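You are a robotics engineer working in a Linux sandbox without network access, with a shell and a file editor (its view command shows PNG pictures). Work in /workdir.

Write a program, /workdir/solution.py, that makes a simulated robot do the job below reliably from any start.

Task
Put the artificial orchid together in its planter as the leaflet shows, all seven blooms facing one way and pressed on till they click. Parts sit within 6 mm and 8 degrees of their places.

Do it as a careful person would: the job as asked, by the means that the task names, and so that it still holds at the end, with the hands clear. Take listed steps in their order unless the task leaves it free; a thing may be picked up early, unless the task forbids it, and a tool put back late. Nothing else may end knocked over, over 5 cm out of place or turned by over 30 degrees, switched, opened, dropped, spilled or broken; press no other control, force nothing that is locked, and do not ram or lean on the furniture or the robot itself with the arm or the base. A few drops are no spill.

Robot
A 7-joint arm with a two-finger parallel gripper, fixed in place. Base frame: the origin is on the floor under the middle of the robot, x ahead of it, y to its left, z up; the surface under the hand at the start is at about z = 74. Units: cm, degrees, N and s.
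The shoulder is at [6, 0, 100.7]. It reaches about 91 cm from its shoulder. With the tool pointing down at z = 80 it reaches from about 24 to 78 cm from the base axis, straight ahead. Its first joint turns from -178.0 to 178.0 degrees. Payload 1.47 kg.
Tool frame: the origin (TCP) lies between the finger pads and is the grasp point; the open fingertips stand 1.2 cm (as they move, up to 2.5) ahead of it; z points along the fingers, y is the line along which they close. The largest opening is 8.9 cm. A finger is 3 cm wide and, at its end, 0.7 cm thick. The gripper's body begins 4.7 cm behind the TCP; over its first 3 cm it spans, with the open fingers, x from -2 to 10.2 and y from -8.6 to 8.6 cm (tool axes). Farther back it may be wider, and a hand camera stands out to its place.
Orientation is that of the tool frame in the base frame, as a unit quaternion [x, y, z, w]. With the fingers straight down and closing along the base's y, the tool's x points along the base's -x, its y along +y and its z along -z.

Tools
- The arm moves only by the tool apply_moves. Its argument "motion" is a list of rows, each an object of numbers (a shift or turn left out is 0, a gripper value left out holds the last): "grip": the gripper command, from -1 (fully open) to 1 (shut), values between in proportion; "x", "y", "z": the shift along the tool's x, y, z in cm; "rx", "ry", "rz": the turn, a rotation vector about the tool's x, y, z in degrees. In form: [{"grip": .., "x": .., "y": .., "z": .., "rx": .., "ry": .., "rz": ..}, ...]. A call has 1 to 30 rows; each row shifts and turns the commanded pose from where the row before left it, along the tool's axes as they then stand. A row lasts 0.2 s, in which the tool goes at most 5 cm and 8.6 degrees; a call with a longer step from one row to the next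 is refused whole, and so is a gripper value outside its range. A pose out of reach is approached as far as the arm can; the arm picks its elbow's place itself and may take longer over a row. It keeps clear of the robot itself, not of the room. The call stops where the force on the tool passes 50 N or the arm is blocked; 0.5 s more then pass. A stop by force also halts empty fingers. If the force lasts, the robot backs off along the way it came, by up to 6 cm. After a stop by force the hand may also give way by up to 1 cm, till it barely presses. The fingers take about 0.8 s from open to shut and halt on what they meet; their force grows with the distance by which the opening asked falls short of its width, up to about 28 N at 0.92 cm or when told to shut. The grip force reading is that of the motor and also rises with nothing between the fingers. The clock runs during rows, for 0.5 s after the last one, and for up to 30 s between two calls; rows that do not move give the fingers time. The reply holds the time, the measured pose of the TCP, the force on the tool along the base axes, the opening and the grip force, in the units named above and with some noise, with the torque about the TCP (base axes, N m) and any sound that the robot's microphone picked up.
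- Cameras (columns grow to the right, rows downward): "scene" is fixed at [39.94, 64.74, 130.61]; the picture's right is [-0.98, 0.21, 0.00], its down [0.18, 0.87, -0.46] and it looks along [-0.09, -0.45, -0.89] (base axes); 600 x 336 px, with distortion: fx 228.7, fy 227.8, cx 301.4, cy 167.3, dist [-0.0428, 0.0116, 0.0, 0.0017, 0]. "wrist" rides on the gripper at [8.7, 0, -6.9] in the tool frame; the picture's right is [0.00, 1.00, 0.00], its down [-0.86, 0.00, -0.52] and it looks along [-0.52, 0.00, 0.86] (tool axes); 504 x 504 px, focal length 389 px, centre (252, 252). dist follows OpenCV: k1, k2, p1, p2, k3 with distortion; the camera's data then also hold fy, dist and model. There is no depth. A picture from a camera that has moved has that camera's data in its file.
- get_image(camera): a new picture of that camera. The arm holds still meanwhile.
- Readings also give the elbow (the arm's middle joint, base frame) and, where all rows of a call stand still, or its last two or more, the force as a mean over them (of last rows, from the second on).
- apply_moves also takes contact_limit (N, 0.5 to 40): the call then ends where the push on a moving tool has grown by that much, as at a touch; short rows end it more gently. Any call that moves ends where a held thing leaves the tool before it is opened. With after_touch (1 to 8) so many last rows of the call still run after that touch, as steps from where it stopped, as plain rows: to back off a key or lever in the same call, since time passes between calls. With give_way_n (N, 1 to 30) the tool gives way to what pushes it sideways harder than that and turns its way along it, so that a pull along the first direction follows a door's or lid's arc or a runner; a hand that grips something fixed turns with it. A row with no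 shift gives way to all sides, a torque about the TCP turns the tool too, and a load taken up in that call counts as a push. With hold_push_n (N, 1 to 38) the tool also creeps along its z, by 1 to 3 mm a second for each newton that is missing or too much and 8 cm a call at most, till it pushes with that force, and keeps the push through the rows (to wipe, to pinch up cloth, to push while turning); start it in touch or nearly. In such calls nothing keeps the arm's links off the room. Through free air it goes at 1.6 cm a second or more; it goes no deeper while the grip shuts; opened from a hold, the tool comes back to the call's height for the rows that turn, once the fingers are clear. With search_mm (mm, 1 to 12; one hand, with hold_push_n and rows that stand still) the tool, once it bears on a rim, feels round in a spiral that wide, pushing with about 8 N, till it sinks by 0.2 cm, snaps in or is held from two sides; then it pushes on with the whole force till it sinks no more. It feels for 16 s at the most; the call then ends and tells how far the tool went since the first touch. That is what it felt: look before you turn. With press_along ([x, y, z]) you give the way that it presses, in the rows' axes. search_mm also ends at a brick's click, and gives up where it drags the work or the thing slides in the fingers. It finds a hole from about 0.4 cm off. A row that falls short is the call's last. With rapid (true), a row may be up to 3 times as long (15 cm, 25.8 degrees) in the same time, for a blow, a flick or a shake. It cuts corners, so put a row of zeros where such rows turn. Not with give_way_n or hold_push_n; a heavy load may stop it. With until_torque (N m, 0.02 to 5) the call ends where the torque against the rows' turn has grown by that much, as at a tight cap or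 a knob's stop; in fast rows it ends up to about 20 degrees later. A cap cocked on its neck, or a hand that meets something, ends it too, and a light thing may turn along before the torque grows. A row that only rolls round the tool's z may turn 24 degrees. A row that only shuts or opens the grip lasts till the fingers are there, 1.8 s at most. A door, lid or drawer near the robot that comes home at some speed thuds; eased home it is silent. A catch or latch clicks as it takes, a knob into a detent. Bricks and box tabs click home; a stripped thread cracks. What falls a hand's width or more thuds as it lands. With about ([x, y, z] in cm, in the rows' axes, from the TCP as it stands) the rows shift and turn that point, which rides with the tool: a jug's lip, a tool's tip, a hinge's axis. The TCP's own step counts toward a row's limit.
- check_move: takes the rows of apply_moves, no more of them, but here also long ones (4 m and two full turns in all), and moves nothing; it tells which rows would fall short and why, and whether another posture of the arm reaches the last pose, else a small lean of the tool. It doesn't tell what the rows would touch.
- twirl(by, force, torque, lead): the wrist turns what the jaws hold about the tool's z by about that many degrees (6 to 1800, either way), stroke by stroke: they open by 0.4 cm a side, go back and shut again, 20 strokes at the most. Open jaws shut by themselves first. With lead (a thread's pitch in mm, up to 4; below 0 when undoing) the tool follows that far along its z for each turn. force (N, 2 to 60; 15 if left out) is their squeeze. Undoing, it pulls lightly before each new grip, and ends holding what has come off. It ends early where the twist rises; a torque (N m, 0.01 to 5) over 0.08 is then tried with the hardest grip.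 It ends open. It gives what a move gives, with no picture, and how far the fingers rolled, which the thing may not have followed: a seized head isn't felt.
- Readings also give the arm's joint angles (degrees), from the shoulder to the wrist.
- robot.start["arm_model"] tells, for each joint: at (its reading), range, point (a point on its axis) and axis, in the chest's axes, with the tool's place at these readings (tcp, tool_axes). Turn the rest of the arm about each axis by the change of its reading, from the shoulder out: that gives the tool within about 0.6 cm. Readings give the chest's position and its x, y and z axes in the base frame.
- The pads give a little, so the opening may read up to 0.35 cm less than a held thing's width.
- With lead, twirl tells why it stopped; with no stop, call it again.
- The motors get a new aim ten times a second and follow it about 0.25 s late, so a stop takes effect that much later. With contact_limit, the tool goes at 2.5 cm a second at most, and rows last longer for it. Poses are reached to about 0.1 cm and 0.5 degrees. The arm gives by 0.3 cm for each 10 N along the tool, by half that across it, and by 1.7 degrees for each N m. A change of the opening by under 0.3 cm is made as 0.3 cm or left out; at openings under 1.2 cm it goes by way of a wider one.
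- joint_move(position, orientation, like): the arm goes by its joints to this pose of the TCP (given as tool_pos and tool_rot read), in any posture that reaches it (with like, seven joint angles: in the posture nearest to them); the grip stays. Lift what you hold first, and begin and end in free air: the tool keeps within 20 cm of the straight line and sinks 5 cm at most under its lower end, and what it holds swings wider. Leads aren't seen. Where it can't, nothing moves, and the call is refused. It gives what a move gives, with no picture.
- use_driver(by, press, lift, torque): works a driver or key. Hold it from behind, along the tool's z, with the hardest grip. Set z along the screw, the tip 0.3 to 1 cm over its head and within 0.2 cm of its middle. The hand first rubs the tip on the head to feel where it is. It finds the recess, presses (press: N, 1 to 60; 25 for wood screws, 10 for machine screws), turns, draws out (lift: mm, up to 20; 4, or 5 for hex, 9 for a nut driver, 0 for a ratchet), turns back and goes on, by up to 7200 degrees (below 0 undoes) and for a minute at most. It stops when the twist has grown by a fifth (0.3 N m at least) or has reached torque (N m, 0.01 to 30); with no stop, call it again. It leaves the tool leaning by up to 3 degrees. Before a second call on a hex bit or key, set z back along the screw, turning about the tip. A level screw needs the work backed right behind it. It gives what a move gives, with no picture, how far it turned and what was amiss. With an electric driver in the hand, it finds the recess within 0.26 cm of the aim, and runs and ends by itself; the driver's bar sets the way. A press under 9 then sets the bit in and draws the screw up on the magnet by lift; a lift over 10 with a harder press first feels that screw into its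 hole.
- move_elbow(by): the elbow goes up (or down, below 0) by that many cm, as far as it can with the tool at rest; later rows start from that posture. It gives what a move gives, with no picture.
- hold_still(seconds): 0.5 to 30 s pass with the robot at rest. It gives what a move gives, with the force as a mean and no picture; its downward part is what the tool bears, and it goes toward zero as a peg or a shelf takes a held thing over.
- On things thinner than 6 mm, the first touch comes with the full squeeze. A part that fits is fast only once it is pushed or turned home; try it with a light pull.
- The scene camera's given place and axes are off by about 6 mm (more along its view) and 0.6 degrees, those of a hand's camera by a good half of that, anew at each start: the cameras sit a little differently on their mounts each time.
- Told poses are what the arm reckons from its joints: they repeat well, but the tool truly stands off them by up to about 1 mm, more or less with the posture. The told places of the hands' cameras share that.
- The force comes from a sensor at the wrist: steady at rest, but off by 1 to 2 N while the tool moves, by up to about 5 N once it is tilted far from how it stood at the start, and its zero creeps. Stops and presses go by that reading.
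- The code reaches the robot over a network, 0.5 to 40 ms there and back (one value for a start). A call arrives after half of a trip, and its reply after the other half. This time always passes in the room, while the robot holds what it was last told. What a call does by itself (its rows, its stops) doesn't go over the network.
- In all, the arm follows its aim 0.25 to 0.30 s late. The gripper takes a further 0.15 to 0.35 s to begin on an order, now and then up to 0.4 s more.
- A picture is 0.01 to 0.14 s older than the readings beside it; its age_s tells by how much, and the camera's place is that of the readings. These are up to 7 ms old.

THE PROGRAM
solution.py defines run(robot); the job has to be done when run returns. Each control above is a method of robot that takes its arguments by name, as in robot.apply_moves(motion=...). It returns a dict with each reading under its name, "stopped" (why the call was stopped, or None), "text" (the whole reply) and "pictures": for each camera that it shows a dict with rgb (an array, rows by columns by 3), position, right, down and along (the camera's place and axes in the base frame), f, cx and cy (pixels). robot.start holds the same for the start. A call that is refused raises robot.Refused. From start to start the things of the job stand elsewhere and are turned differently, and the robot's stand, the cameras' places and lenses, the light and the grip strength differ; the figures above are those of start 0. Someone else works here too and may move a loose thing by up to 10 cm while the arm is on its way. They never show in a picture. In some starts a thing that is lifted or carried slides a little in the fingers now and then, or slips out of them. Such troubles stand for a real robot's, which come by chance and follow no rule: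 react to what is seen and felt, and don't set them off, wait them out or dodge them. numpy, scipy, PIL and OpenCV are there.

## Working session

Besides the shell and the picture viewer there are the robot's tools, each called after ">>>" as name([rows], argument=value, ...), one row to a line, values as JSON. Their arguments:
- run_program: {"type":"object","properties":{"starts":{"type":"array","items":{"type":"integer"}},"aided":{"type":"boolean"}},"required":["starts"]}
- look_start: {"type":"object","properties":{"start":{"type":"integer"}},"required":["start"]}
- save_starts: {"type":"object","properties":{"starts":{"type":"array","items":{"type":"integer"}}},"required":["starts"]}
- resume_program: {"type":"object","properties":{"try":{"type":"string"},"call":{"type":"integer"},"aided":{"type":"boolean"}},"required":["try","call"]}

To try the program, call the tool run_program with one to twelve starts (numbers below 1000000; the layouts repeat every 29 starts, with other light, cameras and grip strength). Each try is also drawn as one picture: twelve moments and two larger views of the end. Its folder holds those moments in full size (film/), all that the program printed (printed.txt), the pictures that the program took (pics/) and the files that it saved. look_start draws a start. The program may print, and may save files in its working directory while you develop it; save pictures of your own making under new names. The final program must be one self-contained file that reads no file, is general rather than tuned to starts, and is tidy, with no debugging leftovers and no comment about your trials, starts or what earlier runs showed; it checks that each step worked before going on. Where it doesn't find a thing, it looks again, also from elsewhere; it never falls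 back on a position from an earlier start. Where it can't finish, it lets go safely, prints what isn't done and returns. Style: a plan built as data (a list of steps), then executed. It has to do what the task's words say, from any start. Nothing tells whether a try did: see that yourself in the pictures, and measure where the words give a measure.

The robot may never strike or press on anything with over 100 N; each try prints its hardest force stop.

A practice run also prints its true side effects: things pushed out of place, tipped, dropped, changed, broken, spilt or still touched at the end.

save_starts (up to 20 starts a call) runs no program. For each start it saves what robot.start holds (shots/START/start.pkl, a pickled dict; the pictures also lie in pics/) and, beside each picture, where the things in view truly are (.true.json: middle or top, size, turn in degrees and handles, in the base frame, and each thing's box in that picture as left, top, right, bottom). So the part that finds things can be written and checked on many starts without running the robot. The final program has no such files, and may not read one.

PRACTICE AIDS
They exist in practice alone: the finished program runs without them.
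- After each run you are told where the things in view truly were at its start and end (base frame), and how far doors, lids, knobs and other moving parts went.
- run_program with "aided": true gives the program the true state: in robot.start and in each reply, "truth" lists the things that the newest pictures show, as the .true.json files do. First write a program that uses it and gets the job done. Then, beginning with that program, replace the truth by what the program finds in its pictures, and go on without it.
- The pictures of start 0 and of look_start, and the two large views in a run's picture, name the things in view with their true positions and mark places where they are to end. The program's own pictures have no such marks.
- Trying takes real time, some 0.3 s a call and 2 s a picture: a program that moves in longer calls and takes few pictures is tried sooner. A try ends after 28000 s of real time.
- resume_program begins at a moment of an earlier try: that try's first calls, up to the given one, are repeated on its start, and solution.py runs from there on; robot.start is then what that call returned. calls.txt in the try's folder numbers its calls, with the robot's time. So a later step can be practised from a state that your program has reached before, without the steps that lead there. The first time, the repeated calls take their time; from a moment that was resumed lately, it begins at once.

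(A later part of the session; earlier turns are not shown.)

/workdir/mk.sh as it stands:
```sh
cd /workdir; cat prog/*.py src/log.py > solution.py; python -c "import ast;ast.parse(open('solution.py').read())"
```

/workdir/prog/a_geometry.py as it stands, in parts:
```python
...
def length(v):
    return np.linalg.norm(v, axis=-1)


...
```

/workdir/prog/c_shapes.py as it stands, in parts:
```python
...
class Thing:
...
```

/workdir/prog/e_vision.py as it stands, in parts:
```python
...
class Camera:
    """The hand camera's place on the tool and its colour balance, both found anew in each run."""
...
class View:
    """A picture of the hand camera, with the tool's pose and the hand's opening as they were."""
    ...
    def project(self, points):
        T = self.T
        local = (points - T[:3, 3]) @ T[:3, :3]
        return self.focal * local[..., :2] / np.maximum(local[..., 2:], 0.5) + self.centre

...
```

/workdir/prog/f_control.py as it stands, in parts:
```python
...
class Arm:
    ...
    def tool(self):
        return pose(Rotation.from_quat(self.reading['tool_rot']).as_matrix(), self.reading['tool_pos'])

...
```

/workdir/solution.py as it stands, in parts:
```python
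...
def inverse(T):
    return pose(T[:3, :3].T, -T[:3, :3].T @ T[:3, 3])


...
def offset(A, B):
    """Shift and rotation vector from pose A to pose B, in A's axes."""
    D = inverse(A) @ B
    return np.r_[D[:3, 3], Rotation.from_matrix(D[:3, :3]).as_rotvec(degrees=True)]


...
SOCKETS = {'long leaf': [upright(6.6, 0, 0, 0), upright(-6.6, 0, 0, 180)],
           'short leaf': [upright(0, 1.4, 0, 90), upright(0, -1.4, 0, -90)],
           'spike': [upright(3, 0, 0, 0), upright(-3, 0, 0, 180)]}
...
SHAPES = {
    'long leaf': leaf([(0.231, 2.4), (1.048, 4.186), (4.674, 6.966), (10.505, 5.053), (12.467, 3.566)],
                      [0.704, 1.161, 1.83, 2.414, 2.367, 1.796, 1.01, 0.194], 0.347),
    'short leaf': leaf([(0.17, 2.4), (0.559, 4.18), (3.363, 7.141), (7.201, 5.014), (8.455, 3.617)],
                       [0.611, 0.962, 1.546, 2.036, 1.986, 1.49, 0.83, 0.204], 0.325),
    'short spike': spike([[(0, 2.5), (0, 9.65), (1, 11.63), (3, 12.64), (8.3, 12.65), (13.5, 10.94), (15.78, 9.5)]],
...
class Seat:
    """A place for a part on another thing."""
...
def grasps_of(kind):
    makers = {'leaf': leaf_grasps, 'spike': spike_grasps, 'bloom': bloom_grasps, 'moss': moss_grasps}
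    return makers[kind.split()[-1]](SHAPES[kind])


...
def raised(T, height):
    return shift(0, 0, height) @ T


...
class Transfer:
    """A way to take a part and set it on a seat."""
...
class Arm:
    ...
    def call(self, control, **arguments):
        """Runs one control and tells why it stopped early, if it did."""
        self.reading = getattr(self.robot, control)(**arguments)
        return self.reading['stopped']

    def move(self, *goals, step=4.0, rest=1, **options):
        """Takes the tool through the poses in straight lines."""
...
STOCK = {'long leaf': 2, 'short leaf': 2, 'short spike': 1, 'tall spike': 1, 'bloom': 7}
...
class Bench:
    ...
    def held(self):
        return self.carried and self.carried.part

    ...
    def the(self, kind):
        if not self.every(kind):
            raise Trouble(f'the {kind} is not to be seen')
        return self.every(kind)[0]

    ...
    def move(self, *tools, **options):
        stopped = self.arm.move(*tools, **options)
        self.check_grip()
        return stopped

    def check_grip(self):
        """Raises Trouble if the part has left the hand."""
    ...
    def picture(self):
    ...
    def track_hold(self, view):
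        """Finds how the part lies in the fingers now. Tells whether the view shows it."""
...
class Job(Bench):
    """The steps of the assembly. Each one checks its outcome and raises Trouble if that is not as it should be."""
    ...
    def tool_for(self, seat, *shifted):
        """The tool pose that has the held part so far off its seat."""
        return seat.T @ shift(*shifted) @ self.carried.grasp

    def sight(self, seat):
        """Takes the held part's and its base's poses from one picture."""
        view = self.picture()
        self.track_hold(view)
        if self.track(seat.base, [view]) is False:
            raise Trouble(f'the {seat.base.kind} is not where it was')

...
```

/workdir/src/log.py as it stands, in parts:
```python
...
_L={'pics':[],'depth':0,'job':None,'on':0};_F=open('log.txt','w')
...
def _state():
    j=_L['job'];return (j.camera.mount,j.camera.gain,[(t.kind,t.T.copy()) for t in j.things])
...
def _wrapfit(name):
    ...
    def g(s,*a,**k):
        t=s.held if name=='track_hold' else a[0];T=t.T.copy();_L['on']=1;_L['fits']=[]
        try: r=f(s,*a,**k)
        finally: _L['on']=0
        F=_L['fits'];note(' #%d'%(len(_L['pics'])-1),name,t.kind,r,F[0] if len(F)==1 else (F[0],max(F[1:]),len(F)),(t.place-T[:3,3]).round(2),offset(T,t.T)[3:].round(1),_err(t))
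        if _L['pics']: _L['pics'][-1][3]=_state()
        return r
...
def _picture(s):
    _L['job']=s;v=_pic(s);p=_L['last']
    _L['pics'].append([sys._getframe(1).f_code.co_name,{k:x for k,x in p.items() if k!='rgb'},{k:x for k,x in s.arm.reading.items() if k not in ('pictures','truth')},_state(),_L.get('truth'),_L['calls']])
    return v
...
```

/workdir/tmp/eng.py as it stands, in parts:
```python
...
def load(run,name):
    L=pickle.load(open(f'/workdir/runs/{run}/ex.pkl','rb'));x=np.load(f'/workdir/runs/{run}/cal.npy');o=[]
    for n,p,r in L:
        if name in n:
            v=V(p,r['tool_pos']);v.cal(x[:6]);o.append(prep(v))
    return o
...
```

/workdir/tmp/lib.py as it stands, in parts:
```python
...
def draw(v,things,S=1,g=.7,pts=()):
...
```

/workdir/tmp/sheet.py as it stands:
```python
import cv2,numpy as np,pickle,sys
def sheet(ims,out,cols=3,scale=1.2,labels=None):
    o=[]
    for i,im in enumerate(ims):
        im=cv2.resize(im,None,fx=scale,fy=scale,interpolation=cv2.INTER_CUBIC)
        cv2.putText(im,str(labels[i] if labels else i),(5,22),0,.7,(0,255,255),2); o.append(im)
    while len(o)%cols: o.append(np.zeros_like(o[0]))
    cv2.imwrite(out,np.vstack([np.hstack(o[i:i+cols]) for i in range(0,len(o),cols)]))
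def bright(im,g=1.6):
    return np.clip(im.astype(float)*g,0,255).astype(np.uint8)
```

```bash
cd /workdir; cut -c1-170 runs/027_start35/log.txt
```

```text
   0.0  survey
  74.1    #10 track moss True (0.93, 384) [-0.01 -0.05  0.03] [-0.  0.  0.] err [ 0.  -0.1  0. ]
  74.1  fit_parts moss planter 1
  74.1    plan moss[32.8,9.2,78.0] [2] -> <moss[32.8,9.2,78.0] sides lean 0/0 seat:planter[0.0,0.0,1.4]180 cost 23> 
  74.1   choose moss [2] -> <moss[32.8,9.2,78.0] sides lean 0/0 seat:planter[0.0,0.0,1.4]180 cost 23> 
  74.1   pick <moss[32.8,9.2,78.0] sides lean 0/0 seat:planter[0.0,0.0,1.4]180 cost 23>
  84.5     #11 track moss True (0.98, 192) [-0.04  0.06  0.04] [-0.   0.1  0.1] err [-0.  0.  0.]
  87.8      move 4 left [-0.02 -0.04  0.02] F [-0.2  0.   0.3] w 7.49 
  87.8      shut w 5.59 F [-1.2, -0.5, 2.6]
  93.3     #12 track_hold moss True ((0.81, 164), (1.0, 164), 2) [-0.04  0.08  0.11] [ 0.1 -0.2  0. ] err [-0.   0.2  0.1]
  93.3    plan moss[32.8,9.4,83.1] [2] -> <moss[32.8,9.4,83.1] sides lean 0/0 seat:planter[0.0,0.0,1.4]180 cost 30> 
  93.3   choose moss [2] -> <moss[32.8,9.4,83.1] sides lean 0/0 seat:planter[0.0,0.0,1.4]180 cost 30> 
  93.3   place seat:planter[0.0,0.0,1.4]180
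  99.9     REFUSED joint_move it found no way there; nothing moved
  99.9     REFUSED joint_move it found no way there; nothing moved
 109.0     #13 track_hold moss True ((1.0, 164), (1.0, 164), 2) [ 0. -0.  0.] [ 0. -0.  0.] err [ 0.1 -0.1  0.1]
 109.0     #13 track planter True (1.0, 24) [-0.02 -0.08 -0.  ] [ 0.  -0.   0.3] err [ 0. -0. -0.]
 112.4     #14 track_hold moss True ((1.0, 164), (1.0, 164), 2) [ 0. -0.  0.] [-0.  0.  0.] err [ 0.1 -0.   0.1]
 112.4     #14 track planter None (1.0, 10) [0. 0. 0.] [0. 0. 0.] err [ 0. -0. -0.]
 116.8      move 6 left [ 0.02 -0.01 -0.24] F [ 0.  -0.1 -4.7] w 5.59 STOP
 117.8      #15 track_hold moss True ((1.0, 164), (1.0, 164), 2) [ 0. -0. -0.] [ 0. -0.  0.] err [ 0.  -0.1  0.2]
 117.8    push_home seat:planter[0.0,0.0,1.4]180 2.57 -> True 
 117.8    release seat:planter[0.0,0.0,1.4]180
 121.7      #16 track moss True (0.98, 192) [0.02 0.06 0.04] [0.  0.1 0.2] err [ 0.1 -0.   0.1]
 121.7  fit_parts long leaf moss 2
 121.7    examine long leaf[62.5,35.9,75.2]
 128.6     go [5] -> False 
 128.6     go [5] -> False 
 128.6     go [7] -> False 
 128.6     go [5] -> False 
 128.6     go [7] -> False 
 128.6      #17 track long leaf True (0.99, 306) [-0.17 -0.07  0.04] [ 0.2  0.5 -0.5] err [-0.  -0.   0.3]
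 128.6    plan long leaf[46.9,28.4,77.1] [2] -> <long leaf[46.9,28.4,77.1] edges lean 2/0 seat:moss[6.6,0.0,0.0]0 cost 20> (2s)
 128.6   choose long leaf [2] -> <long leaf[46.9,28.4,77.1] edges lean 2/0 seat:moss[6.6,0.0,0.0]0 cost 20> (3s)
 128.6   pick <long leaf[46.9,28.4,77.1] edges lean 2/0 seat:moss[6.6,0.0,0.0]0 cost 20>
 145.8     #18 track leaf rack True (1.0, 53) [-0.   -0.15  0.03] [ 0. -0.  0.] err [ 0.1 -0.   0.1]
 145.8     #18 track long leaf True (0.96, 204) [-0.02 -0.02  0.02] [0.1 0.  0.1] err [ 0.1 -0.1  0.3]
 148.9      move 4 left [ 0.03 -0.   -0.03] F [0.  0.  0.5] w 6.6 
 148.9      shut w 4.97 F [0.1, -0.2, 0.5]
 153.6     #19 track_hold long leaf True ((0.91, 181), (0.98, 196), 2) [ 0.07 -0.03  0.01] [-0.2  0.2  0. ] err [ 0.1 -0.   0.2]
 153.6    plan long leaf[46.9,28.1,81.6] [2] -> <long leaf[46.9,28.1,81.6] edges lean 2/0 seat:moss[6.6,0.0,0.0]0 cost 8> 
 153.6   choose long leaf [2] -> <long leaf[46.9,28.1,81.6] edges lean 2/0 seat:moss[6.6,0.0,0.0]0 cost 8> 
 153.6   place seat:moss[6.6,0.0,0.0]0
 155.6     REFUSED joint_move it found no way there; nothing moved
 155.6     REFUSED joint_move it found no way there; nothing moved
 163.3     #20 track_hold long leaf True ((0.98, 193), (0.99, 192), 2) [ 0.  0. -0.] [-0.  0. -0.] err [0.1 0.2 0.3]
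 163.3     #20 track moss None (1.0, 14) [0. 0. 0.] [0. 0. 0.] err [ 0.1 -0.   0.1]
 165.5     #21 track_hold long leaf True ((0.99, 193), (0.99, 197), 2) [ 0.  0. -0.] [-0.  0.  0.] err [0.  0.2 0.3]
 165.5     #21 track moss None (1.0, 12) [0. 0. 0.] [0. 0. 0.] err [ 0.1 -0.   0.1]
 167.6     #22 track_hold long leaf True ((0.99, 193), (1.0, 195), 2) [ 0.  0. -0.] [ 0.  0. -0.] err [0.  0.2 0.2]
 167.6     #22 track moss None (1.0, 12) [0. 0. 0.] [0. 0. 0.] err [ 0.1 -0.   0.1]
 169.7      move 2.5 left [-0.   -0.03 -2.36] F [ 0.1  0.  -0.3] w 4.97 STOP
 169.7    push_home seat:moss[6.6,0.0,0.0]0 2.27 -> False 
 172.6     #23 track_hold long leaf True ((0.99, 193), (1.0, 195), 2) [ 0.  0. -0.] [0. 0. 0.] err [0.  0.1 0.3]
 172.6     #23 track moss None (1.0, 6) [0. 0. 0.] [0. 0. 0.] err [ 0.1 -0.   0.1]
 175.5      move 2.5 left [ 0.05 -0.06 -1.23] F [-0.7  0.4  0.3] w 4.97 STOP
 176.5      #24 track_hold long leaf True ((0.99, 186), (0.99, 184), 2) [ 0.  0. -0.] [-0.  0.  0.] err [0.1 0.1 0.2]
 179.0       move 8 left [ 0.06  0.09 -0.09] F [0.1 0.4 1. ] w 4.97 STOP
 180.0      #25 track_hold long leaf True ((0.91, 186), (1.0, 184), 2) [0.04 0.09 0.09] [ 0.   0.9 -0. ] err [0.  0.1 0.3]
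 180.0    push_home seat:moss[6.6,0.0,0.0]0 2.27 -> True 
 180.0    release seat:moss[6.6,0.0,0.0]0
 184.2      #26 track long leaf True (0.99, 198) [-0.03  0.04  0.02] [-0.2  0.7 -0.1] err [0.1 0.1 0.2]
 184.2    plan long leaf[62.4,35.8,75.2] [1] -> <long leaf[62.4,35.8,75.2] faces lean 9/74 seat:moss[-6.6,0.0,0.0]180 cost 160> 
 184.2   choose long leaf [1] -> <long leaf[62.4,35.8,75.2] faces lean 9/74 seat:moss[-6.6,0.0,0.0]180 cost 160> 
 184.2   pick <long leaf[62.4,35.8,75.2] faces lean 9/74 seat:moss[-6.6,0.0,0.0]180 cost 160>
 192.9     #27 track long leaf True (1.0, 241) [ 0.17 -0.09 -0.05] [0.1 0.2 0.2] err [ 0.2 -0.1  0.3]
 196.1      move 4 left [0.01 0.   0.1 ] F [0.2 0.2 0. ] w 2.24 
 196.1      shut w 0.99 F [0.3, 0.3, -0.1]
 200.2     #28 track_hold long leaf True ((0.09, 185), (0.95, 183), 2) [0.04 0.29 0.06] [2.1 0.5 2.7] err [ 0.  -0.1  0.3]
 200.2    plan long leaf[62.5,35.9,79.8] [1] -> <long leaf[62.5,35.9,79.8] faces lean 9/76 seat:moss[-6.6,0.0,0.0]180 cost 32> 
 200.2   choose long leaf [1] -> <long leaf[62.5,35.9,79.8] faces lean 9/76 seat:moss[-6.6,0.0,0.0]180 cost 32> 
 200.2   place seat:moss[-6.6,0.0,0.0]180
 206.9     #29 track_hold long leaf True ((0.87, 178), (0.97, 178), 2) [-0.04  0.07 -0.01] [ 0.8  0.6 -0.3] err [-0.1  0.1  0.2]
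 206.9     #29 track moss None (0.0, 0) [0. 0. 0.] [0. 0. 0.] err [0.1 0.1 0.1]
 209.2     #30 track_hold long leaf True ((0.99, 179), (0.99, 177), 2) [ 0.  0. -0.] [ 0. -0. -0.] err [-0.1  0.1  0.1]
 209.2     #30 track moss True (1.0, 31) [-0.11  0.11  0.  ] [ 0. -0.  0.] err [-0.1  0.2  0.1]
 211.2     #31 track_hold long leaf True ((0.96, 179), (0.97, 177), 2) [ 0.  0. -0.] [ 0. -0.  0.] err [-0.1  0.2  0.2]
 211.2     #31 track moss True (1.0, 32) [ 0.03 -0.02  0.  ] [ 0.  -0.  -0.1] err [-0.   0.1  0.1]
 213.4      move 2.5 left [ 0.01  0.01 -2.31] F [ 0.2  0.7 -0.3] w 0.96 STOP
 213.4    push_home seat:moss[-6.6,0.0,0.0]180 2.27 -> False 
 216.3     #32 track_hold long leaf True ((0.99, 179), (0.98, 176), 2) [-0.  0. -0.] [0. 0. 0.] err [-0.   0.1  0.2]
 216.3     #32 track moss True (1.0, 31) [-0.03 -0.02  0.  ] [ 0.  -0.  -0.1] err [-0.   0.1  0.1]
 219.9      move 2.5 left [-0.02 -0.02 -0.08] F [0.2 1.1 0.3] w 0.96 
 220.9      #33 track_hold long leaf True ((0.98, 178), (0.97, 178), 2) [-0. -0. -0.] [0. 0. 0.] err [-0.1  0.1  0.2]
 220.9    push_home seat:moss[-6.6,0.0,0.0]180 2.27 -> True 
 220.9    release seat:moss[-6.6,0.0,0.0]180
 225.1      #34 track long leaf True (0.98, 245) [ 0.01  0.07 -0.02] [0.6 1.1 0.4] err [-0.1  0.2  0.2]
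 225.1  fit_parts short leaf moss 2
 225.1    examine short leaf[35.7,20.2,74.8]
 241.9      #36 track short leaf True (0.97, 493) [-0.02 -0.02  0.06] [1.  0.4 0.5] err [0.  0.1 0.1]
 241.9    examine short leaf[27.5,39.2,75.0]
 255.5      #38 track short leaf True (0.98, 549) [-0.04 -0.12 -0.04] [-0.2  0.1  0.1] err [0.1 0.1 0.1]
 255.5    plan short leaf[35.7,20.2,74.9] [2] -> <short leaf[35.7,20.2,74.9] faces lean 7/72 seat:moss[0.0,-1.4,0.0]-90 cost 159> 
 255.5    plan short leaf[27.5,39.1,74.9] [2] -> <short leaf[27.5,39.1,74.9] faces lean 7/72 seat:moss[0.0,-1.4,0.0]-90 cost 157> 
 255.5   choose short leaf [2] -> <short leaf[27.5,39.1,74.9] faces lean 7/72 seat:moss[0.0,-1.4,0.0]-90 cost 157> (4s)
 255.5   pick <short leaf[27.5,39.1,74.9] faces lean 7/72 seat:moss[0.0,-1.4,0.0]-90 cost 157>
 264.1     #39 track short leaf True (1.0, 235) [ 0.1  -0.04  0.02] [-0.  -0.1 -0.2] err [0.2 0.  0.1]
 267.2      move 4 left [0.01 0.08 0.07] F [0.4 0.4 0.3] w 2.24 
 267.2      shut w 1.04 F [0.7, 0.7, 1.3]
 271.1     #40 track_hold short leaf True ((0.52, 188), (0.98, 176), 2) [-0.01 -0.28  0.63] [ 2.3  2.6 -3.6] err [ 0.2 -0.   0.2]
 271.1    plan short leaf[27.5,38.7,80.0] [2] -> None 
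 271.1     plan short leaf[27.5,38.7,80.0] [16] -> <short leaf[27.5,38.7,80.0] faces lean 7/75 seat:leaf rack[3.7,-2.0,0.0]90 cost 35> 
 271.1    plan_by_way_of_rack short leaf[27.5,38.7,80.0] [2] -> <short leaf[27.5,38.7,80.0] faces lean 7/75 seat:leaf rack[3.7,-2.0,0.0]90 cost 71> 
 271.1   choose short leaf [2] -> <short leaf[27.5,38.7,80.0] faces lean 7/75 seat:leaf rack[3.7,-2.0,0.0]90 cost 71> 
 271.1   place seat:leaf rack[3.7,-2.0,0.0]90
 279.7     #41 track_hold short leaf True ((0.88, 174), (0.88, 174), 2) [-0.  0. -0.] [ 0. -0. -0.] err [-0.  -0.1  0.2]
 279.7     #41 track leaf rack True (1.0, 35) [-0.16 -0.06 -0.  ] [ 0.   0.  -0.2] err [-0.1 -0.1  0.1]
 282.0     #42 track_hold short leaf True ((0.81, 174), (0.86, 184), 2) [-0.  0. -0.] [ 0. -0. -0.] err [-0.1 -0.1  0.3]
 282.0     #42 track leaf rack True (1.0, 37) [ 0.06  0.04 -0.01] [ 0.   0.  -0.1] err [-0.1 -0.   0.1]
 284.0     #43 track_hold short leaf True ((0.81, 174), (0.85, 180), 2) [-0.  0. -0.] [ 0. -0. -0.] err [-0.1 -0.2  0.3]
 284.0     #43 track leaf rack True (1.0, 39) [-0.02 -0.03 -0.02] [-0.   0.   0.1] err [-0.1 -0.1  0.1]
 287.7      move 2.5 left [-0.1  -0.03 -0.16] F [0.2 0.4 0.4] w 1.04 STOP
 288.7      #44 track_hold short leaf True ((0.77, 157), (0.8, 163), 2) [-0.  0. -0.] [ 0. -0. -0.] err [-0.  -0.2  0.2]
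 288.7    push_home seat:leaf rack[3.7,-2.0,0.0]90 2.27 -> True 
 288.7    release seat:leaf rack[3.7,-2.0,0.0]90
 292.7      #45 track short leaf True (0.87, 211) [0.03 0.02 0.03] [1.3 1.9 0.2] err [-0.1 -0.1  0.1]
 292.7    plan short leaf[35.7,20.2,74.9] [2] -> <short leaf[35.7,20.2,74.9] faces lean 7/72 seat:moss[0.0,-1.4,0.0]-90 cost 162> 
 292.7    plan short leaf[46.7,28.1,77.1] [2] -> <short leaf[46.7,28.1,77.1] edges lean 2/0 seat:moss[0.0,-1.4,0.0]-90 cost 13> 
 292.7   choose short leaf [2] -> <short leaf[46.7,28.1,77.1] edges lean 2/0 seat:moss[0.0,-1.4,0.0]-90 cost 13> 
 292.7   pick <short leaf[46.7,28.1,77.1] edges lean 2/0 seat:moss[0.0,-1.4,0.0]-90 cost 13>
 302.4     #46 track leaf rack True (1.0, 75) [0.13 0.07 0.02] [ 0.  -0.   0.3] err [ 0.1 -0.1  0.1]
 302.4     #46 track short leaf True (0.95, 161) [ 0.01 -0.01  0.02] [ 0.2 -0.1 -0.3] err [ 0.1 -0.   0.2]
 305.5      move 4 left [0.08 0.02 0.01] F [0.1 0.5 0.1] w 5.8 
 305.5      shut w 4.16 F [0.1, 0.6, 0.2]
 310.2     #47 track_hold short leaf True ((0.95, 162), (0.92, 167), 2) [ 0. -0.  0.] [-0. -0.  0.] err [ 0.  -0.   0.2]
 310.2    plan short leaf[46.9,28.2,81.6] [2] -> <short leaf[46.9,28.2,81.6] edges lean 2/0 seat:moss[0.0,-1.4,0.0]-90 cost 3> 
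 310.2   choose short leaf [2] -> <short leaf[46.9,28.2,81.6] edges lean 2/0 seat:moss[0.0,-1.4,0.0]-90 cost 3> 
 310.2   place seat:moss[0.0,-1.4,0.0]-90
 315.4     #48 track_hold short leaf True ((0.95, 162), (0.95, 167), 2) [0. 0. 0.] [-0. -0.  0.] err [ 0.1 -0.1  0.2]
 315.4     #48 track moss True (0.99, 132) [ 0.17 -0.12  0.01] [-0.   0.   0.1] err [0.1 0.  0.1]
 317.6     #49 track_hold short leaf True ((0.95, 162), (0.96, 165), 2) [0. 0. 0.] [-0. -0.  0.] err [ 0.1 -0.1  0.2]
 317.6     #49 track moss True (1.0, 115) [-0.02  0.01  0.01] [-0.  0. -0.] err [0.1 0.  0.1]
 319.7     #50 track_hold short leaf True ((0.94, 162), (0.94, 170), 2) [0. 0. 0.] [-0. -0.  0.] err [ 0.1 -0.1  0.2]
 319.7     #50 track moss True (1.0, 111) [ 0.04 -0.    0.01] [-0. -0. -0.] err [0.1 0.  0.1]
 321.8      move 2.5 left [-0.   -0.01 -2.35] F [0.3 0.2 0. ] w 4.16 STOP
 321.8    push_home seat:moss[0.0,-1.4,0.0]-90 2.27 -> False 
 324.7     #51 track_hold short leaf True ((0.94, 162), (0.95, 169), 2) [0. 0. 0.] [-0. -0.  0.] err [ 0.1 -0.1  0.2]
 324.7     #51 track moss True (1.0, 111) [0.   0.02 0.01] [-0.  -0.  -0.1] err [0.1 0.  0.1]
 326.9      move 2.5 left [ 0.02  0.02 -2.37] F [ 0.4  0.5 -0.3] w 4.16 STOP
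 326.9    push_home seat:moss[0.0,-1.4,0.0]-90 2.27 -> False 
 329.8     #52 track_hold short leaf True ((0.94, 162), (0.95, 169), 2) [0. 0. 0.] [-0.  0.  0.] err [ 0.2 -0.1  0.2]
 329.8     #52 track moss True (1.0, 110) [-0.01  0.02  0.01] [-0.  0.  0.] err [0.1 0.1 0.1]
 333.5      move 2.5 left [ 0.02  0.08 -0.03] F [0.1 0.3 0.3] w 4.16 STOP
 334.5      #53 track_hold short leaf True ((0.93, 153), (0.96, 162), 2) [ 0.  0. -0.] [-0.  0.  0.] err [ 0.1 -0.   0.2]
 334.5    push_home seat:moss[0.0,-1.4,0.0]-90 2.27 -> True 
 334.5    release seat:moss[0.0,-1.4,0.0]-90
 338.5      #54 track short leaf True (0.99, 162) [-0.02  0.03  0.01] [-0.3  1.   0. ] err [0.1 0.  0.2]
 338.5    plan short leaf[35.7,20.2,74.9] [1] -> <short leaf[35.7,20.2,74.9] faces lean 25/59 seat:moss[0.0,1.4,0.0]90 cost 267> 
 338.5   choose short leaf [1] -> <short leaf[35.7,20.2,74.9] faces lean 25/59 seat:moss[0.0,1.4,0.0]90 cost 267> 
 338.5   pick <short leaf[35.7,20.2,74.9] faces lean 25/59 seat:moss[0.0,1.4,0.0]90 cost 267>
 348.1     #55 track short leaf True (1.0, 192) [-0.18 -0.03  0.04] [-0.5  0.2 -0.1] err [-0.2  0.   0.1]
 351.3      move 4 left [-0.01 -0.01 -0.07] F [ 0.1  0.3 -0.2] w 2.24 
 351.3      shut w 0.91 F [0.9, 0.8, 1.1]
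 355.4     #56 track_hold short leaf True ((0.1, 158), (0.55, 169), 12) [ 0.03 -0.12  0.12] [5.2 1.8 7.1] err [ 0.4  0.2 -0.4]
 355.4    plan short leaf[35.6,20.1,79.4] [1] -> None 
 355.4     plan short leaf[35.6,20.1,79.4] [16] -> <short leaf[35.6,20.1,79.4] faces lean 24/64 seat:leaf rack[-11.1,-2.0,0.0]90 cost 22> 
 355.4    plan_by_way_of_rack short leaf[35.6,20.1,79.4] [1] -> <short leaf[35.6,20.1,79.4] faces lean 24/64 seat:leaf rack[-11.1,-2.0,0.0]90 cost 67> 
 355.4   choose short leaf [1] -> <short leaf[35.6,20.1,79.4] faces lean 24/64 seat:leaf rack[-11.1,-2.0,0.0]90 cost 67> 
 355.4   place seat:leaf rack[-11.1,-2.0,0.0]90
 363.3     #57 track_hold short leaf True ((0.63, 169), (0.88, 176), 2) [-0.1   0.62 -0.35] [ 3.1 -6.2  2.3] err [ 0.2 -0.1 -0. ]
 363.3     #57 track leaf rack True (0.99, 71) [-0.11  0.24 -0.02] [ 0.   0.1 -0. ] err [-0.1  0.1  0.1]
 365.6     #58 track_hold short leaf True ((0.88, 187), (0.97, 175), 2) [-0.03  0.26 -0.13] [ 0.8 -2.7  0.6] err [0.1 0.1 0. ]
 365.6     #58 track leaf rack True (0.97, 61) [-0.03 -0.01 -0.01] [ 0.   0.  -0.1] err [-0.1  0.1  0.1]
 367.6     #59 track_hold short leaf True ((0.99, 173), (0.97, 172), 2) [-0.  0. -0.] [ 0. -0. -0.] err [0.1 0.1 0. ]
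 367.6     #59 track leaf rack True (1.0, 64) [ 0.02  0.03 -0.02] [ 0.   0.1 -0. ] err [-0.1  0.2  0.1]
 369.8      move 2.5 left [-0.01  0.08 -2.41] F [ 0.5  0.5 -0.2] w 0.91 STOP
 369.8    push_home seat:leaf rack[-11.1,-2.0,0.0]90 2.27 -> False 
 372.7     #60 track_hold short leaf True ((0.97, 173), (0.95, 176), 2) [-0. -0. -0.] [0. 0. 0.] err [0.2 0.2 0.1]
 372.7     #60 track leaf rack True (0.99, 67) [ 0.03 -0.   -0.01] [ 0.  0. -0.] err [-0.1  0.2  0. ]
 374.8      move 2.5 left [ 0.    0.1  -2.46] F [0.2 0.5 0.1] w 0.91 STOP
 374.8    push_home seat:leaf rack[-11.1,-2.0,0.0]90 2.27 -> False 
 377.7     #61 track_hold short leaf True ((0.95, 174), (0.95, 174), 2) [-0. -0. -0.] [0. 0. 0.] err [ 0.1  0.1 -0. ]
 377.7     #61 track leaf rack True (1.0, 65) [-0.   -0.02 -0.  ] [-0.  0. -0.] err [-0.1  0.1  0. ]
 379.8      move 2.5 left [-0.06  0.03 -2.4 ] F [-0.2  0.2  0.2] w 0.91 STOP
 379.8    push_home seat:leaf rack[-11.1,-2.0,0.0]90 2.27 -> False 
 382.7     #62 track_hold short leaf True ((0.9, 174), (0.96, 177), 2) [-0.13  0.   -0.02] [1.7 0.  0.1] err [0.1 0.1 0. ]
 382.7     #62 track leaf rack True (1.0, 65) [-0.02 -0.01 -0.  ] [-0.  0.  0.] err [-0.1  0.1  0. ]
 384.9      move 2.5 left [-0.1   0.02 -2.4 ] F [0.2 0.2 0.2] w 0.91 STOP
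 384.9    push_home seat:leaf rack[-11.1,-2.0,0.0]90 2.27 -> False 
 387.8     #63 track_hold short leaf True ((0.95, 175), (0.96, 171), 2) [ 0. -0.  0.] [ 0. -0. -0.] err [0.1 0.1 0. ]
 387.8     #63 track leaf rack True (1.0, 66) [-0.04  0.04  0.02] [-0.  -0.1  0. ] err [-0.1  0.2  0.1]
 389.9      move 2.5 left [-0.02 -0.01 -2.37] F [0.  0.2 0.6] w 0.91 STOP
 389.9    push_home seat:leaf rack[-11.1,-2.0,0.0]90 2.27 -> False 
 392.8     #64 track_hold short leaf True ((0.95, 175), (0.95, 176), 2) [ 0. -0.  0.] [ 0. -0. -0.] err [0.1 0.  0. ]
 392.8     #64 track leaf rack True (1.0, 64) [ 0.07 -0.04 -0.  ] [-0.  0. -0.] err [-0.1  0.1  0.1]
 395.0      move 2.5 left [-0.07  0.04 -2.29] F [ 0.3  0.1 -0.7] w 0.91 STOP
 395.0    push_home seat:leaf rack[-11.1,-2.0,0.0]90 2.27 -> False 
 397.3    TROUBLE the short leaf does not go into its place
 397.3  survey
 429.6    #73 track planter True (0.64, 167) [-0.13 -0.   -0.01] [ 0.  -0.  -0.2] err [0.  0.1 0.1]
 429.6    #73 track spike rack True (0.69, 124) [-0.03  0.06  0.  ] [0.  0.  0.1] 
 429.6    #73 track bloom rack False (0.44, 73) [0. 0. 0.] [0. 0. 0.] 
 429.6    #73 track leaf rack True (0.82, 314) [ 0.03 -0.07 -0.  ] [-0.  -0.  -0.1] 
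 429.6    #73 track short spike True (0.94, 244) [-0.01 -0.    0.  ] [ 0.   0.1 -0.1] err [0.1 0.  0.2]
 429.6    #73 track tall spike True (0.81, 569) [ 0.01 -0.01  0.  ] [ 0.  -0.1  0. ] err [ 0.1 -0.   0.2]
 429.6  fit_parts short leaf moss 2
 429.6    plan short leaf[16.6,66.0,109.0] [1] -> None 
 429.6     plan short leaf[16.6,66.0,109.0] [4] -> <short leaf[16.6,66.0,109.0] faces lean 22/72 seat:leaf rack[-11.1,-2.0,0.0]90 cost 33> 
 429.6    plan_by_way_of_rack short leaf[16.6,66.0,109.0] [1] -> <short leaf[16.6,66.0,109.0] faces lean 22/72 seat:leaf rack[-11.1,-2.0,0.0]90 cost 76> 
 429.6   choose short leaf [1] -> <short leaf[16.6,66.0,109.0] faces lean 22/72 seat:leaf rack[-11.1,-2.0,0.0]90 cost 76> 
 429.6   place seat:leaf rack[-11.1,-2.0,0.0]90
 444.7     #74 track_hold short leaf True ((0.86, 175), (0.97, 174), 2) [-0.24  0.12 -0.03] [ 2.1 -0.9  0. ] err [0.1 0.2 0. ]
 444.7     #74 track leaf rack True (1.0, 74) [-0.06  0.15 -0.01] [ 0.   0.  -0.1] err [0.  0.2 0. ]
 446.9     #75 track_hold short leaf True ((0.92, 174), (0.93, 174), 2) [ 0. -0.  0.] [-0. -0. -0.] err [0.  0.  0.1]
 446.9     #75 track leaf rack True (1.0, 69) [-0.   -0.05 -0.  ] [-0.   0.  -0.1] err [0.  0.2 0. ]
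 449.0     #76 track_hold short leaf True ((0.93, 174), (0.94, 172), 2) [-0. -0.  0.] [ 0. -0.  0.] err [0.  0.1 0. ]
 449.0     #76 track leaf rack True (1.0, 65) [-0.03  0.05 -0.  ] [-0. -0. -0.] err [-0.   0.2  0. ]
 451.2      move 2.5 left [-0.07  0.1  -2.2 ] F [ 0.2  0.1 -0.3] w 0.91 STOP
 451.2    push_home seat:leaf rack[-11.1,-2.0,0.0]90 2.27 -> False 
 454.1     #77 track_hold short leaf True ((0.94, 174), (0.94, 175), 2) [-0. -0.  0.] [ 0. -0.  0.] err [-0.   0.1 -0. ]
 454.1     #77 track leaf rack True (1.0, 66) [0.02 0.04 0.01] [-0.  -0.  -0.2] err [-0.   0.1  0. ]
 456.3      move 2.5 left [ 0.02  0.04 -2.28] F [ 0.4  0.4 -0.6] w 0.91 STOP
 456.3    push_home seat:leaf rack[-11.1,-2.0,0.0]90 2.27 -> False 
 459.2     #78 track_hold short leaf True ((0.94, 174), (0.95, 174), 2) [-0. -0.  0.] [0. 0. 0.] err [-0.   0.1 -0. ]
 459.2     #78 track leaf rack True (1.0, 65) [-0.02  0.06  0.01] [-0.  -0.  -0.2] err [-0.1  0.2  0.1]
 461.4      move 2.5 left [-0.06 -0.04 -2.41] F [0.1 0.2 0.5] w 0.91 STOP
 461.4    push_home seat:leaf rack[-11.1,-2.0,0.0]90 2.27 -> False 
 464.3     #79 track_hold short leaf True ((0.95, 174), (0.95, 172), 2) [-0. -0.  0.] [0. 0. 0.] err [0.1 0.1 0. ]
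 464.3     #79 track leaf rack True (0.88, 64) [ 0.08 -0.07  0.01] [-0.  -0.1 -0. ] err [-0.   0.1  0.1]
 466.5      move 2.5 left [ 0.05 -0.02 -2.55] F [0.1 0.3 0. ] w 0.91 STOP
 466.5    push_home seat:leaf rack[-11.1,-2.0,0.0]90 2.27 -> False 
 469.4     #80 track_hold short leaf True ((0.95, 174), (0.95, 170), 2) [ 0. -0.  0.] [ 0. -0. -0.] err [ 0.1  0.1 -0. ]
 469.4     #80 track leaf rack False (0.43, 74) [0. 0. 0.] [-0. -0.  0.] err [-0.   0.1  0.1]
 469.4    TROUBLE the leaf rack is not where it was
 469.4  survey
 498.3    #89 track planter True (0.89, 175) [ 0.04 -0.02 -0.02] [ 0.  0. -0.] err [0.1 0.  0.1]
 498.3    #89 track spike rack True (0.78, 181) [-0.05 -0.04  0.  ] [-0. -0. -0.] 
 498.3    #89 track leaf rack False (0.31, 337) [0. 0. 0.] [-0. -0.  0.] 
 498.3    #89 track short spike True (0.66, 376) [ 0.02 -0.    0.  ] [0.2 0.1 0.2] err [ 0.1 -0.   0.1]
 498.3    #89 track tall spike True (0.6, 614) [ 0.   -0.02  0.01] [-0.1 -0.   0.1] err [ 0.1 -0.1  0.2]
 498.3  fit_parts short leaf moss 2
 498.3    plan short leaf[39.4,54.8,109.2] [1] -> None 
 498.3     plan short leaf[39.4,54.8,109.2] [0] -> None 
 498.3    plan_by_way_of_rack short leaf[39.4,54.8,109.2] [1] -> None 
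 498.3    TROUBLE the hand has no way to put a short leaf in its place
 498.3  END cpu 64 4
```

```bash
cd /workdir; cat >> tmp/lib.py <<'EOF'

def rd(run): return sorted(glob.glob('/workdir/runs/%s*'%run))[-1]
def picview(run,i,cache={}):
    d=rd(run)
    if d not in cache: cache[d]=pickle.load(open(d+'/pics.pkl','rb'))
    n,p,r,(m,g,th),tr,call=cache[d][i]
    F=sorted(glob.glob(d+'/pics/*_wrist.png'))[1:]
    p=dict(p,rgb=cv2.imread(F[i])[:,:,::-1])
    cam=Camera();cam.mount,cam.gain=m,g
    v=View(cam,p,r['tool_pos'],r['gripper_width']);v.name=n;v.truth=tr;v.reading=r;v.call=call
    return v,[Thing(k,T) for k,T in th]
EOF
cat > tmp/sh3.py <<'EOF'
exec(open('/workdir/tmp/lib.py').read())
# usage: run cols [indices] [zoom] [plain]
run=sys.argv[1];cols=int(sys.argv[2]);sel=eval(sys.argv[3]);z=float(sys.argv[4]) if len(sys.argv)>4 else 1;plain=len(sys.argv)>5
ims=[];names=[]
for i in sel:
    v,th=picview(run,i);S=1 if z==1 and cols>2 else 2 if z<2 else 4
    im=draw(v,[] if plain else [t for t in th if t.kind!='leaflet'],S)
    if z>1:
        c=[t for t in th if isinstance(t.shape,Part)];c=min(c,key=lambda t:length(t.middle-v.tool[:3,3]))
        q=(v.project(c.place-(0 if c.kind=='bloom' else 1.5)*Z)*S).astype(int);R=int(252*S/z);q=np.clip(q,R,504*S-R);im=im[q[1]-R:q[1]+R,q[0]-R:q[0]+R]
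    ims.append(cv2.resize(im,(504,504) if cols>2 else (800,800),interpolation=cv2.INTER_AREA));names.append(f'{i} {v.name} c{v.call}')
sheet(ims,'/workdir/tmp/a.png',cols,min(1.1,3.4/cols) if cols>2 else 1,names)
EOF
python tmp/sh3.py 027_start35 4 "[22,25,31,44,50,59,79,80]"; ls runs/027_start35/pics | wc -l
```

```text
184
```

View /workdir/tmp/a.png

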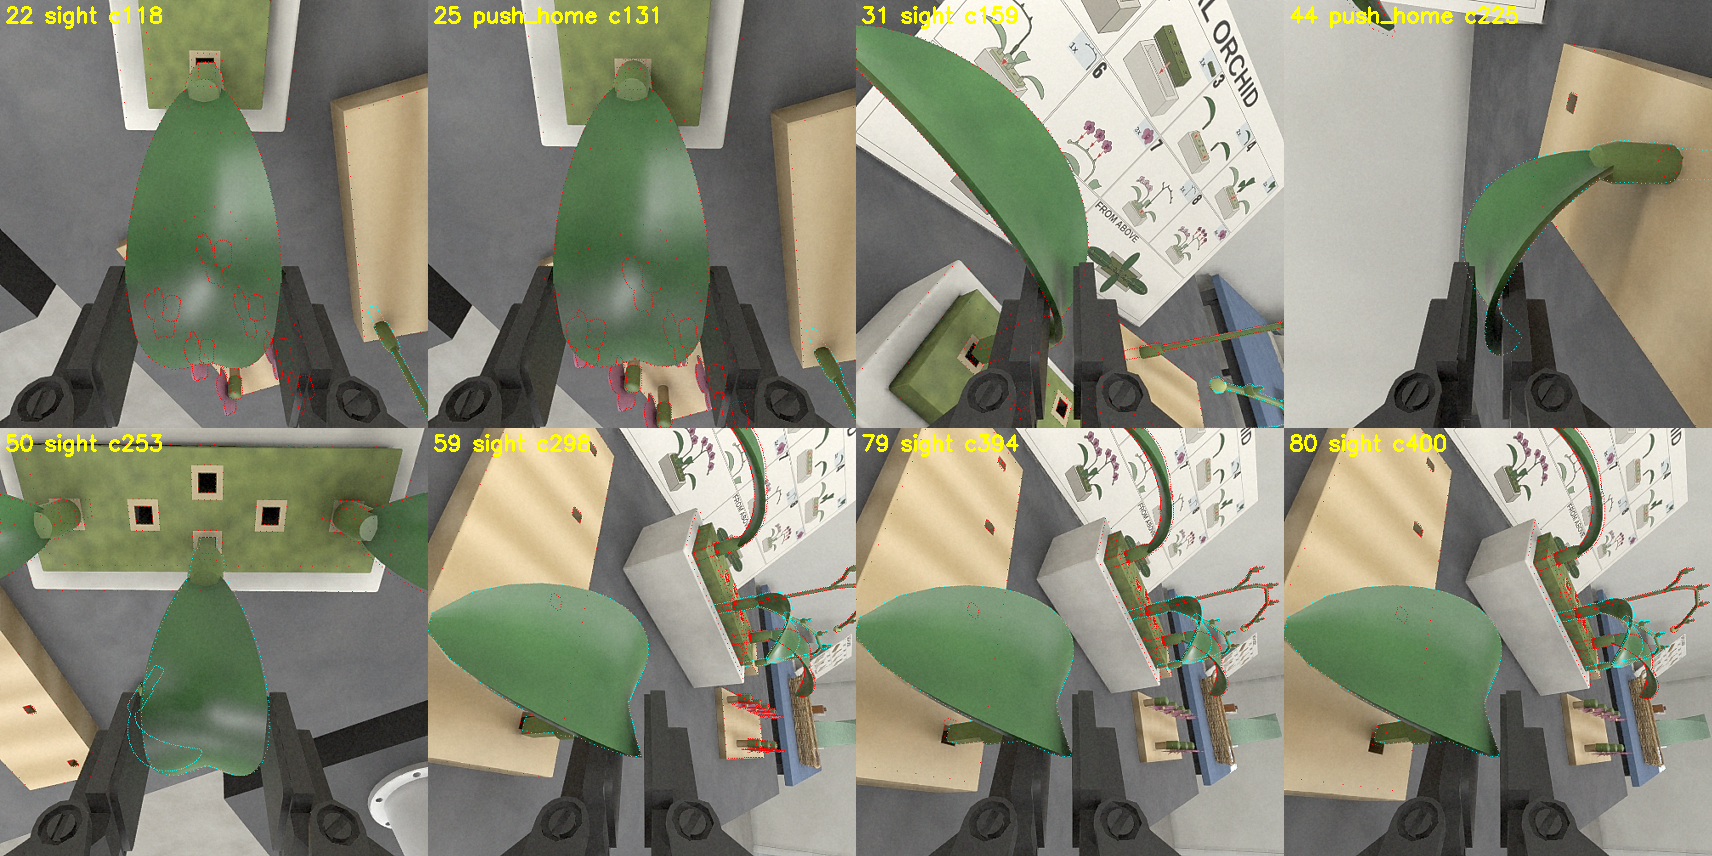

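```bash
cd /workdir; cat >> src/log.py <<'EOF'
def _mkthing(kind): return Thing(kind,None)
def _mkfam(kind,i): return grasps_of(kind)[i]
class _P(pickle.Pickler):
    def persistent_id(s,o):
        if isinstance(o,(Block,Part)): return ('s',[k for k,v in SHAPES.items() if v is o][0])
        if isinstance(o,Grasps): return ('g',)+[(k,i) for k in list(STOCK)+['moss'] if k==_L['job'].carried.part.kind for i,f in enumerate(grasps_of(k)) if f is o][0]
        if isinstance(o,type) and o in (Thing,Seat,Transfer,Camera): return ('c',o.__name__)
    def reducer_override(s,o):
        if isinstance(o,(Thing,Seat,Transfer,Camera)): return (object.__new__,(type(o),),dict(o.__dict__))
        return NotImplemented
class _U(pickle.Unpickler):
    def persistent_load(s,p): return SHAPES[p[1]] if p[0]=='s' else globals()[p[1]] if p[0]=='c' else grasps_of(p[1])[p[2]]
import io
def _dump(j):
    b=io.BytesIO();_P(b).dump(({k:v for k,v in j.__dict__.items() if k!='arm'},j.arm.grip));return b.getvalue()
def restore(j,run,i):
    import glob
    d,g=_U(io.BytesIO(pickle.load(open(sorted(glob.glob('/workdir/runs/%s*'%run))[-1]+'/pics.pkl','rb'))[i][6])).load()
    j.__dict__.update(d);j.arm.grip=g;_L['job']=j;return j
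def restore_old(j,run,i,fam):
    import glob
    n,p,r,(m,g,th),tr,call=pickle.load(open(sorted(glob.glob('/workdir/runs/%s*'%run))[-1]+'/pics.pkl','rb'))[i][:6]
    j.camera.mount,j.camera.gain=m,g;j.things=[Thing(k,T) for k,T in th];j.sweeps=j.calibrated=1;j.arm.grip=1.;_L['job']=j
    t=min([t for t in j.things if isinstance(t.shape,Part)],key=lambda t:length(t.middle-j.arm.tool[:3,3]))
    j.carried=Transfer(t,grasps_of(t.kind)[fam],inverse(t.T)@j.arm.tool,None,0);return j
def say(j,tag):
    r=j.arm.reading;print(f"{tag}: t={r['time_s']} F={r['force']} w={r['gripper_width']}",
        [l[:260] for l in r['text'].split('\n') if not l.startswith(('time_s','tool_','force','wrist_t','gripper_w','grasp_f','joint ang','elbow','chest','joints allow','mean force'))] or '')
EOF
python - <<'EOF'
p='/workdir/src/log.py';s=open(p).read()
s=s.replace("_state(),_L.get('truth'),_L['calls']])","_state(),_L.get('truth'),_L['calls'],_dump(s)])")
s=s.replace("if _L['pics']: _L['pics'][-1][3]=_state()","if _L['pics']: _L['pics'][-1][3]=_state();_L['pics'][-1][6]=_dump(s)")
open(p,'w').write(s)
p='/workdir/tmp/lib.py';s=open(p).read()
s=s.replace("tr,call=cache[d][i]","tr,call=cache[d][i][:6]");open(p,'w').write(s)
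EOF
cat > src/t1.py <<'EOF'
def _run(robot):
    j=restore_old(Job(robot),'027_start35',22,0);seat=Seat(j.the('moss'),SOCKETS['long leaf'][0])
    for (x,y),F in (((.15,.0),2),((-.12,.12),3),((0,-.2),2),((.2,.1),1.2),((-.1,-.1),5)):
        j.move(j.tool_for(seat,0,0,2.6),step=1);j.sight(seat)
        j.move(j.tool_for(seat,x,y,2.5),step=.3)
        j.arm.call('apply_moves',motion=[{'grip':1.}]*3,hold_push_n=F,search_mm=3,press_along=(-j.arm.tool[2,:3]).tolist());j.check_grip()
        say(j,str((x,y,F)));print(offset(seat.T,j.held.T).round(2));j.track_hold(j.picture());print(offset(seat.T,j.held.T).round(2))
        j.move(raised(j.arm.tool,2.7-offset(seat.T,j.held.T)[2]),step=.5)
EOF
sh mk.sh; cat src/t1.py >> solution.py
```

```text
(no output)
```

>>> resume_program(try="runs/027_start35", call=118, aided=true)

```text
start 35: the program ran to its end; ended at 253 s after 40 calls; force stops 0; side effects: orchid leaf2 is still touched; picture: runs/028_start35/film.png
truly, at the start (base frame, cm): stone planter middle [47.6, 7.5, 77.5], turned 62.0 degrees; moss block middle [32.8, 9.2, 76.0], turned -97.0 degrees; long leaf middle [67.8, 32.7, 75.3], turned -12.0 degrees; long leaf middle [47.7, 34.2, 78.7], turned 81.0 degrees; short leaf middle [28.3, 43.3, 75.2], turned 104.0 degrees; short leaf middle [31.3, 19.9, 75.2], turned -152.0 degrees; short flower spike middle [50.1, -19.2, 82.7], turned -101.0 degrees; tall flower spike middle [55.7, -19.9, 86.7], turned -101.0 degrees; orchid bloom middle [38.8, -11.5, 78.5], turned -90.0 degrees; orchid bloom middle [38.8, -18.3, 78.5], turned -90.0 degrees; orchid bloom middle [38.9, -25.1, 78.5], turned -90.0 degrees; orchid bloom middle [38.9, -31.9, 78.5], turned -90.0 degrees; orchid bloom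 middle [32.0, -14.9, 78.5], turned -90.0 degrees; orchid bloom middle [32.1, -21.7, 78.5], turned -90.0 degrees; orchid bloom middle [32.1, -28.5, 78.5], turned -90.0 degrees; bloom peg block middle [35.3, -21.7, 75.9], turned -90.0 degrees
truly, at the end (base frame, cm): stone planter middle [47.6, 7.5, 77.5], turned 62.0 degrees; moss block middle [47.5, 7.5, 80.4], turned 62.0 degrees; long leaf middle [67.8, 32.7, 75.3], turned -12.0 degrees; long leaf middle [41.3, -3.5, 86.6], turned -119.0 degrees; short leaf middle [28.3, 43.3, 75.2], turned 104.0 degrees; short leaf middle [31.3, 19.9, 75.2], turned -152.0 degrees; short flower spike middle [50.1, -19.2, 82.7], turned -101.0 degrees; tall flower spike middle [55.7, -19.9, 86.7], turned -101.0 degrees; orchid bloom middle [38.8, -11.5, 78.5], turned -90.0 degrees; orchid bloom middle [38.8, -18.3, 78.5], turned -90.0 degrees; orchid bloom middle [38.9, -25.1, 78.5], turned -90.0 degrees; orchid bloom middle [38.9, -31.9, 78.5], turned -90.0 degrees; orchid bloom middle [32.0, -14.9, 78.5], turned -90.0 degrees; orchid bloom middle [32.1, -21.7, 78.5], turned -90.0 degrees; orchid bloom middle [32.1, -28.5, 78.5], turned -90.0 degrees; spike block middle [53.2, -17.9, 75.5], turned -101.0 degrees
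(0.15, 0.0, 2): t=181.2 F=[0.2, 0.4, 0.6] w=4.97 ['the tool went since the first touch: [-0.03, 0.05, -2.56]', 'stopped in row 3: it sank and bears again, or is held from two sides; the commanded pose is now the measured one']
[-0.06 -0.07  0.07 -0.34  1.01  0.2 ]
[-0.06 -0.08  0.07 -0.36  1.03  0.25]
(-0.12, 0.12, 3): t=197.6 F=[0.2, 0.0, 0.5] w=4.97 ['the tool went since the first touch: [-0.32, -0.18, -0.52]', 'stopped in row 3: it sank and bears again, or is held from two sides; the commanded pose is now the measured one']
[-0.04 -0.09  2.07 -0.22  1.21 -0.22]
[-0.43 -0.07  2.44 -0.22  4.74 -0.25]
(0, -0.2, 2): t=209.1 F=[0.3, 0.1, 0.4] w=4.97 ['the tool went since the first touch: [0.06, -0.02, -2.29]', 'stopped in row 3: it sank and bears again, or is held from two sides; the commanded pose is now the measured one']
[-0.1  -0.12  0.05 -0.28  0.86 -0.42]
[-0.09 -0.09  0.05 -0.17  0.75 -0.46]
(0.2, 0.1, 1.2): t=224.5 F=[0.2, 0.6, 0.3] w=4.97 ['the tool went since the first touch: [0.07, 0.17, -1.98]', 'stopped in row 3: it sank and bears again, or is held from two sides; the commanded pose is now the measured one']
[-0.03 -0.04  0.55 -0.27  0.54  1.55]
[-0.02 -0.04  0.53 -0.23  0.46  1.53]
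(-0.1, -0.1, 5): t=250.1 F=[3.1, -2.7, 4.4] w=4.97 ['the tool went since the first touch: [-0.42, -0.08, -0.16]']
[ 0.05 -0.21 -0.02 -0.03  1.4  -1.85]
[ 0.04 -0.21 -0.02 -0.04  1.33 -1.83]
```

```bash
cd /workdir; cat > src/t1.py <<'EOF'
def _run(robot):
    j=restore_old(Job(robot),'027_start35',22,0);seat=Seat(j.the('moss'),SOCKETS['long leaf'][0])
    R=np.random.default_rng(0);a=j.arm
    def off(T): 
        t=a.tool;return np.r_[t[:3,3]-T[:3,3],Rotation.from_matrix(t[:3,:3]@T[:3,:3].T).as_rotvec(degrees=True)].round(2)
    for k in range(5):
        T=j.tool_for(seat,*R.normal(0,.2,2),3.5+k%2)
        print('goal',off(T))
        for i in range(3):
            j.move(T,step=1);r=off(T);a.call('hold_still',seconds=.5);print('   ',r,off(T))
    for d in (.03,.06,.1,-.03,-.06,-.1):
        T=a.tool;a.call('apply_moves',motion=[{'x':d,'grip':1.},{'grip':1.}]);print(d,offset(T,a.tool).round(2))
    for d in (.03,.06,.1,-.03,-.06,-.1):
        T=a.tool;a.call('apply_moves',motion=[{'y':d,'grip':1.},{'grip':1.}]);print(d,offset(T,a.tool).round(2))
    print(a.reading['text'])
EOF
sh mk.sh; cat src/t1.py >> solution.py
```

```text
(no output)
```

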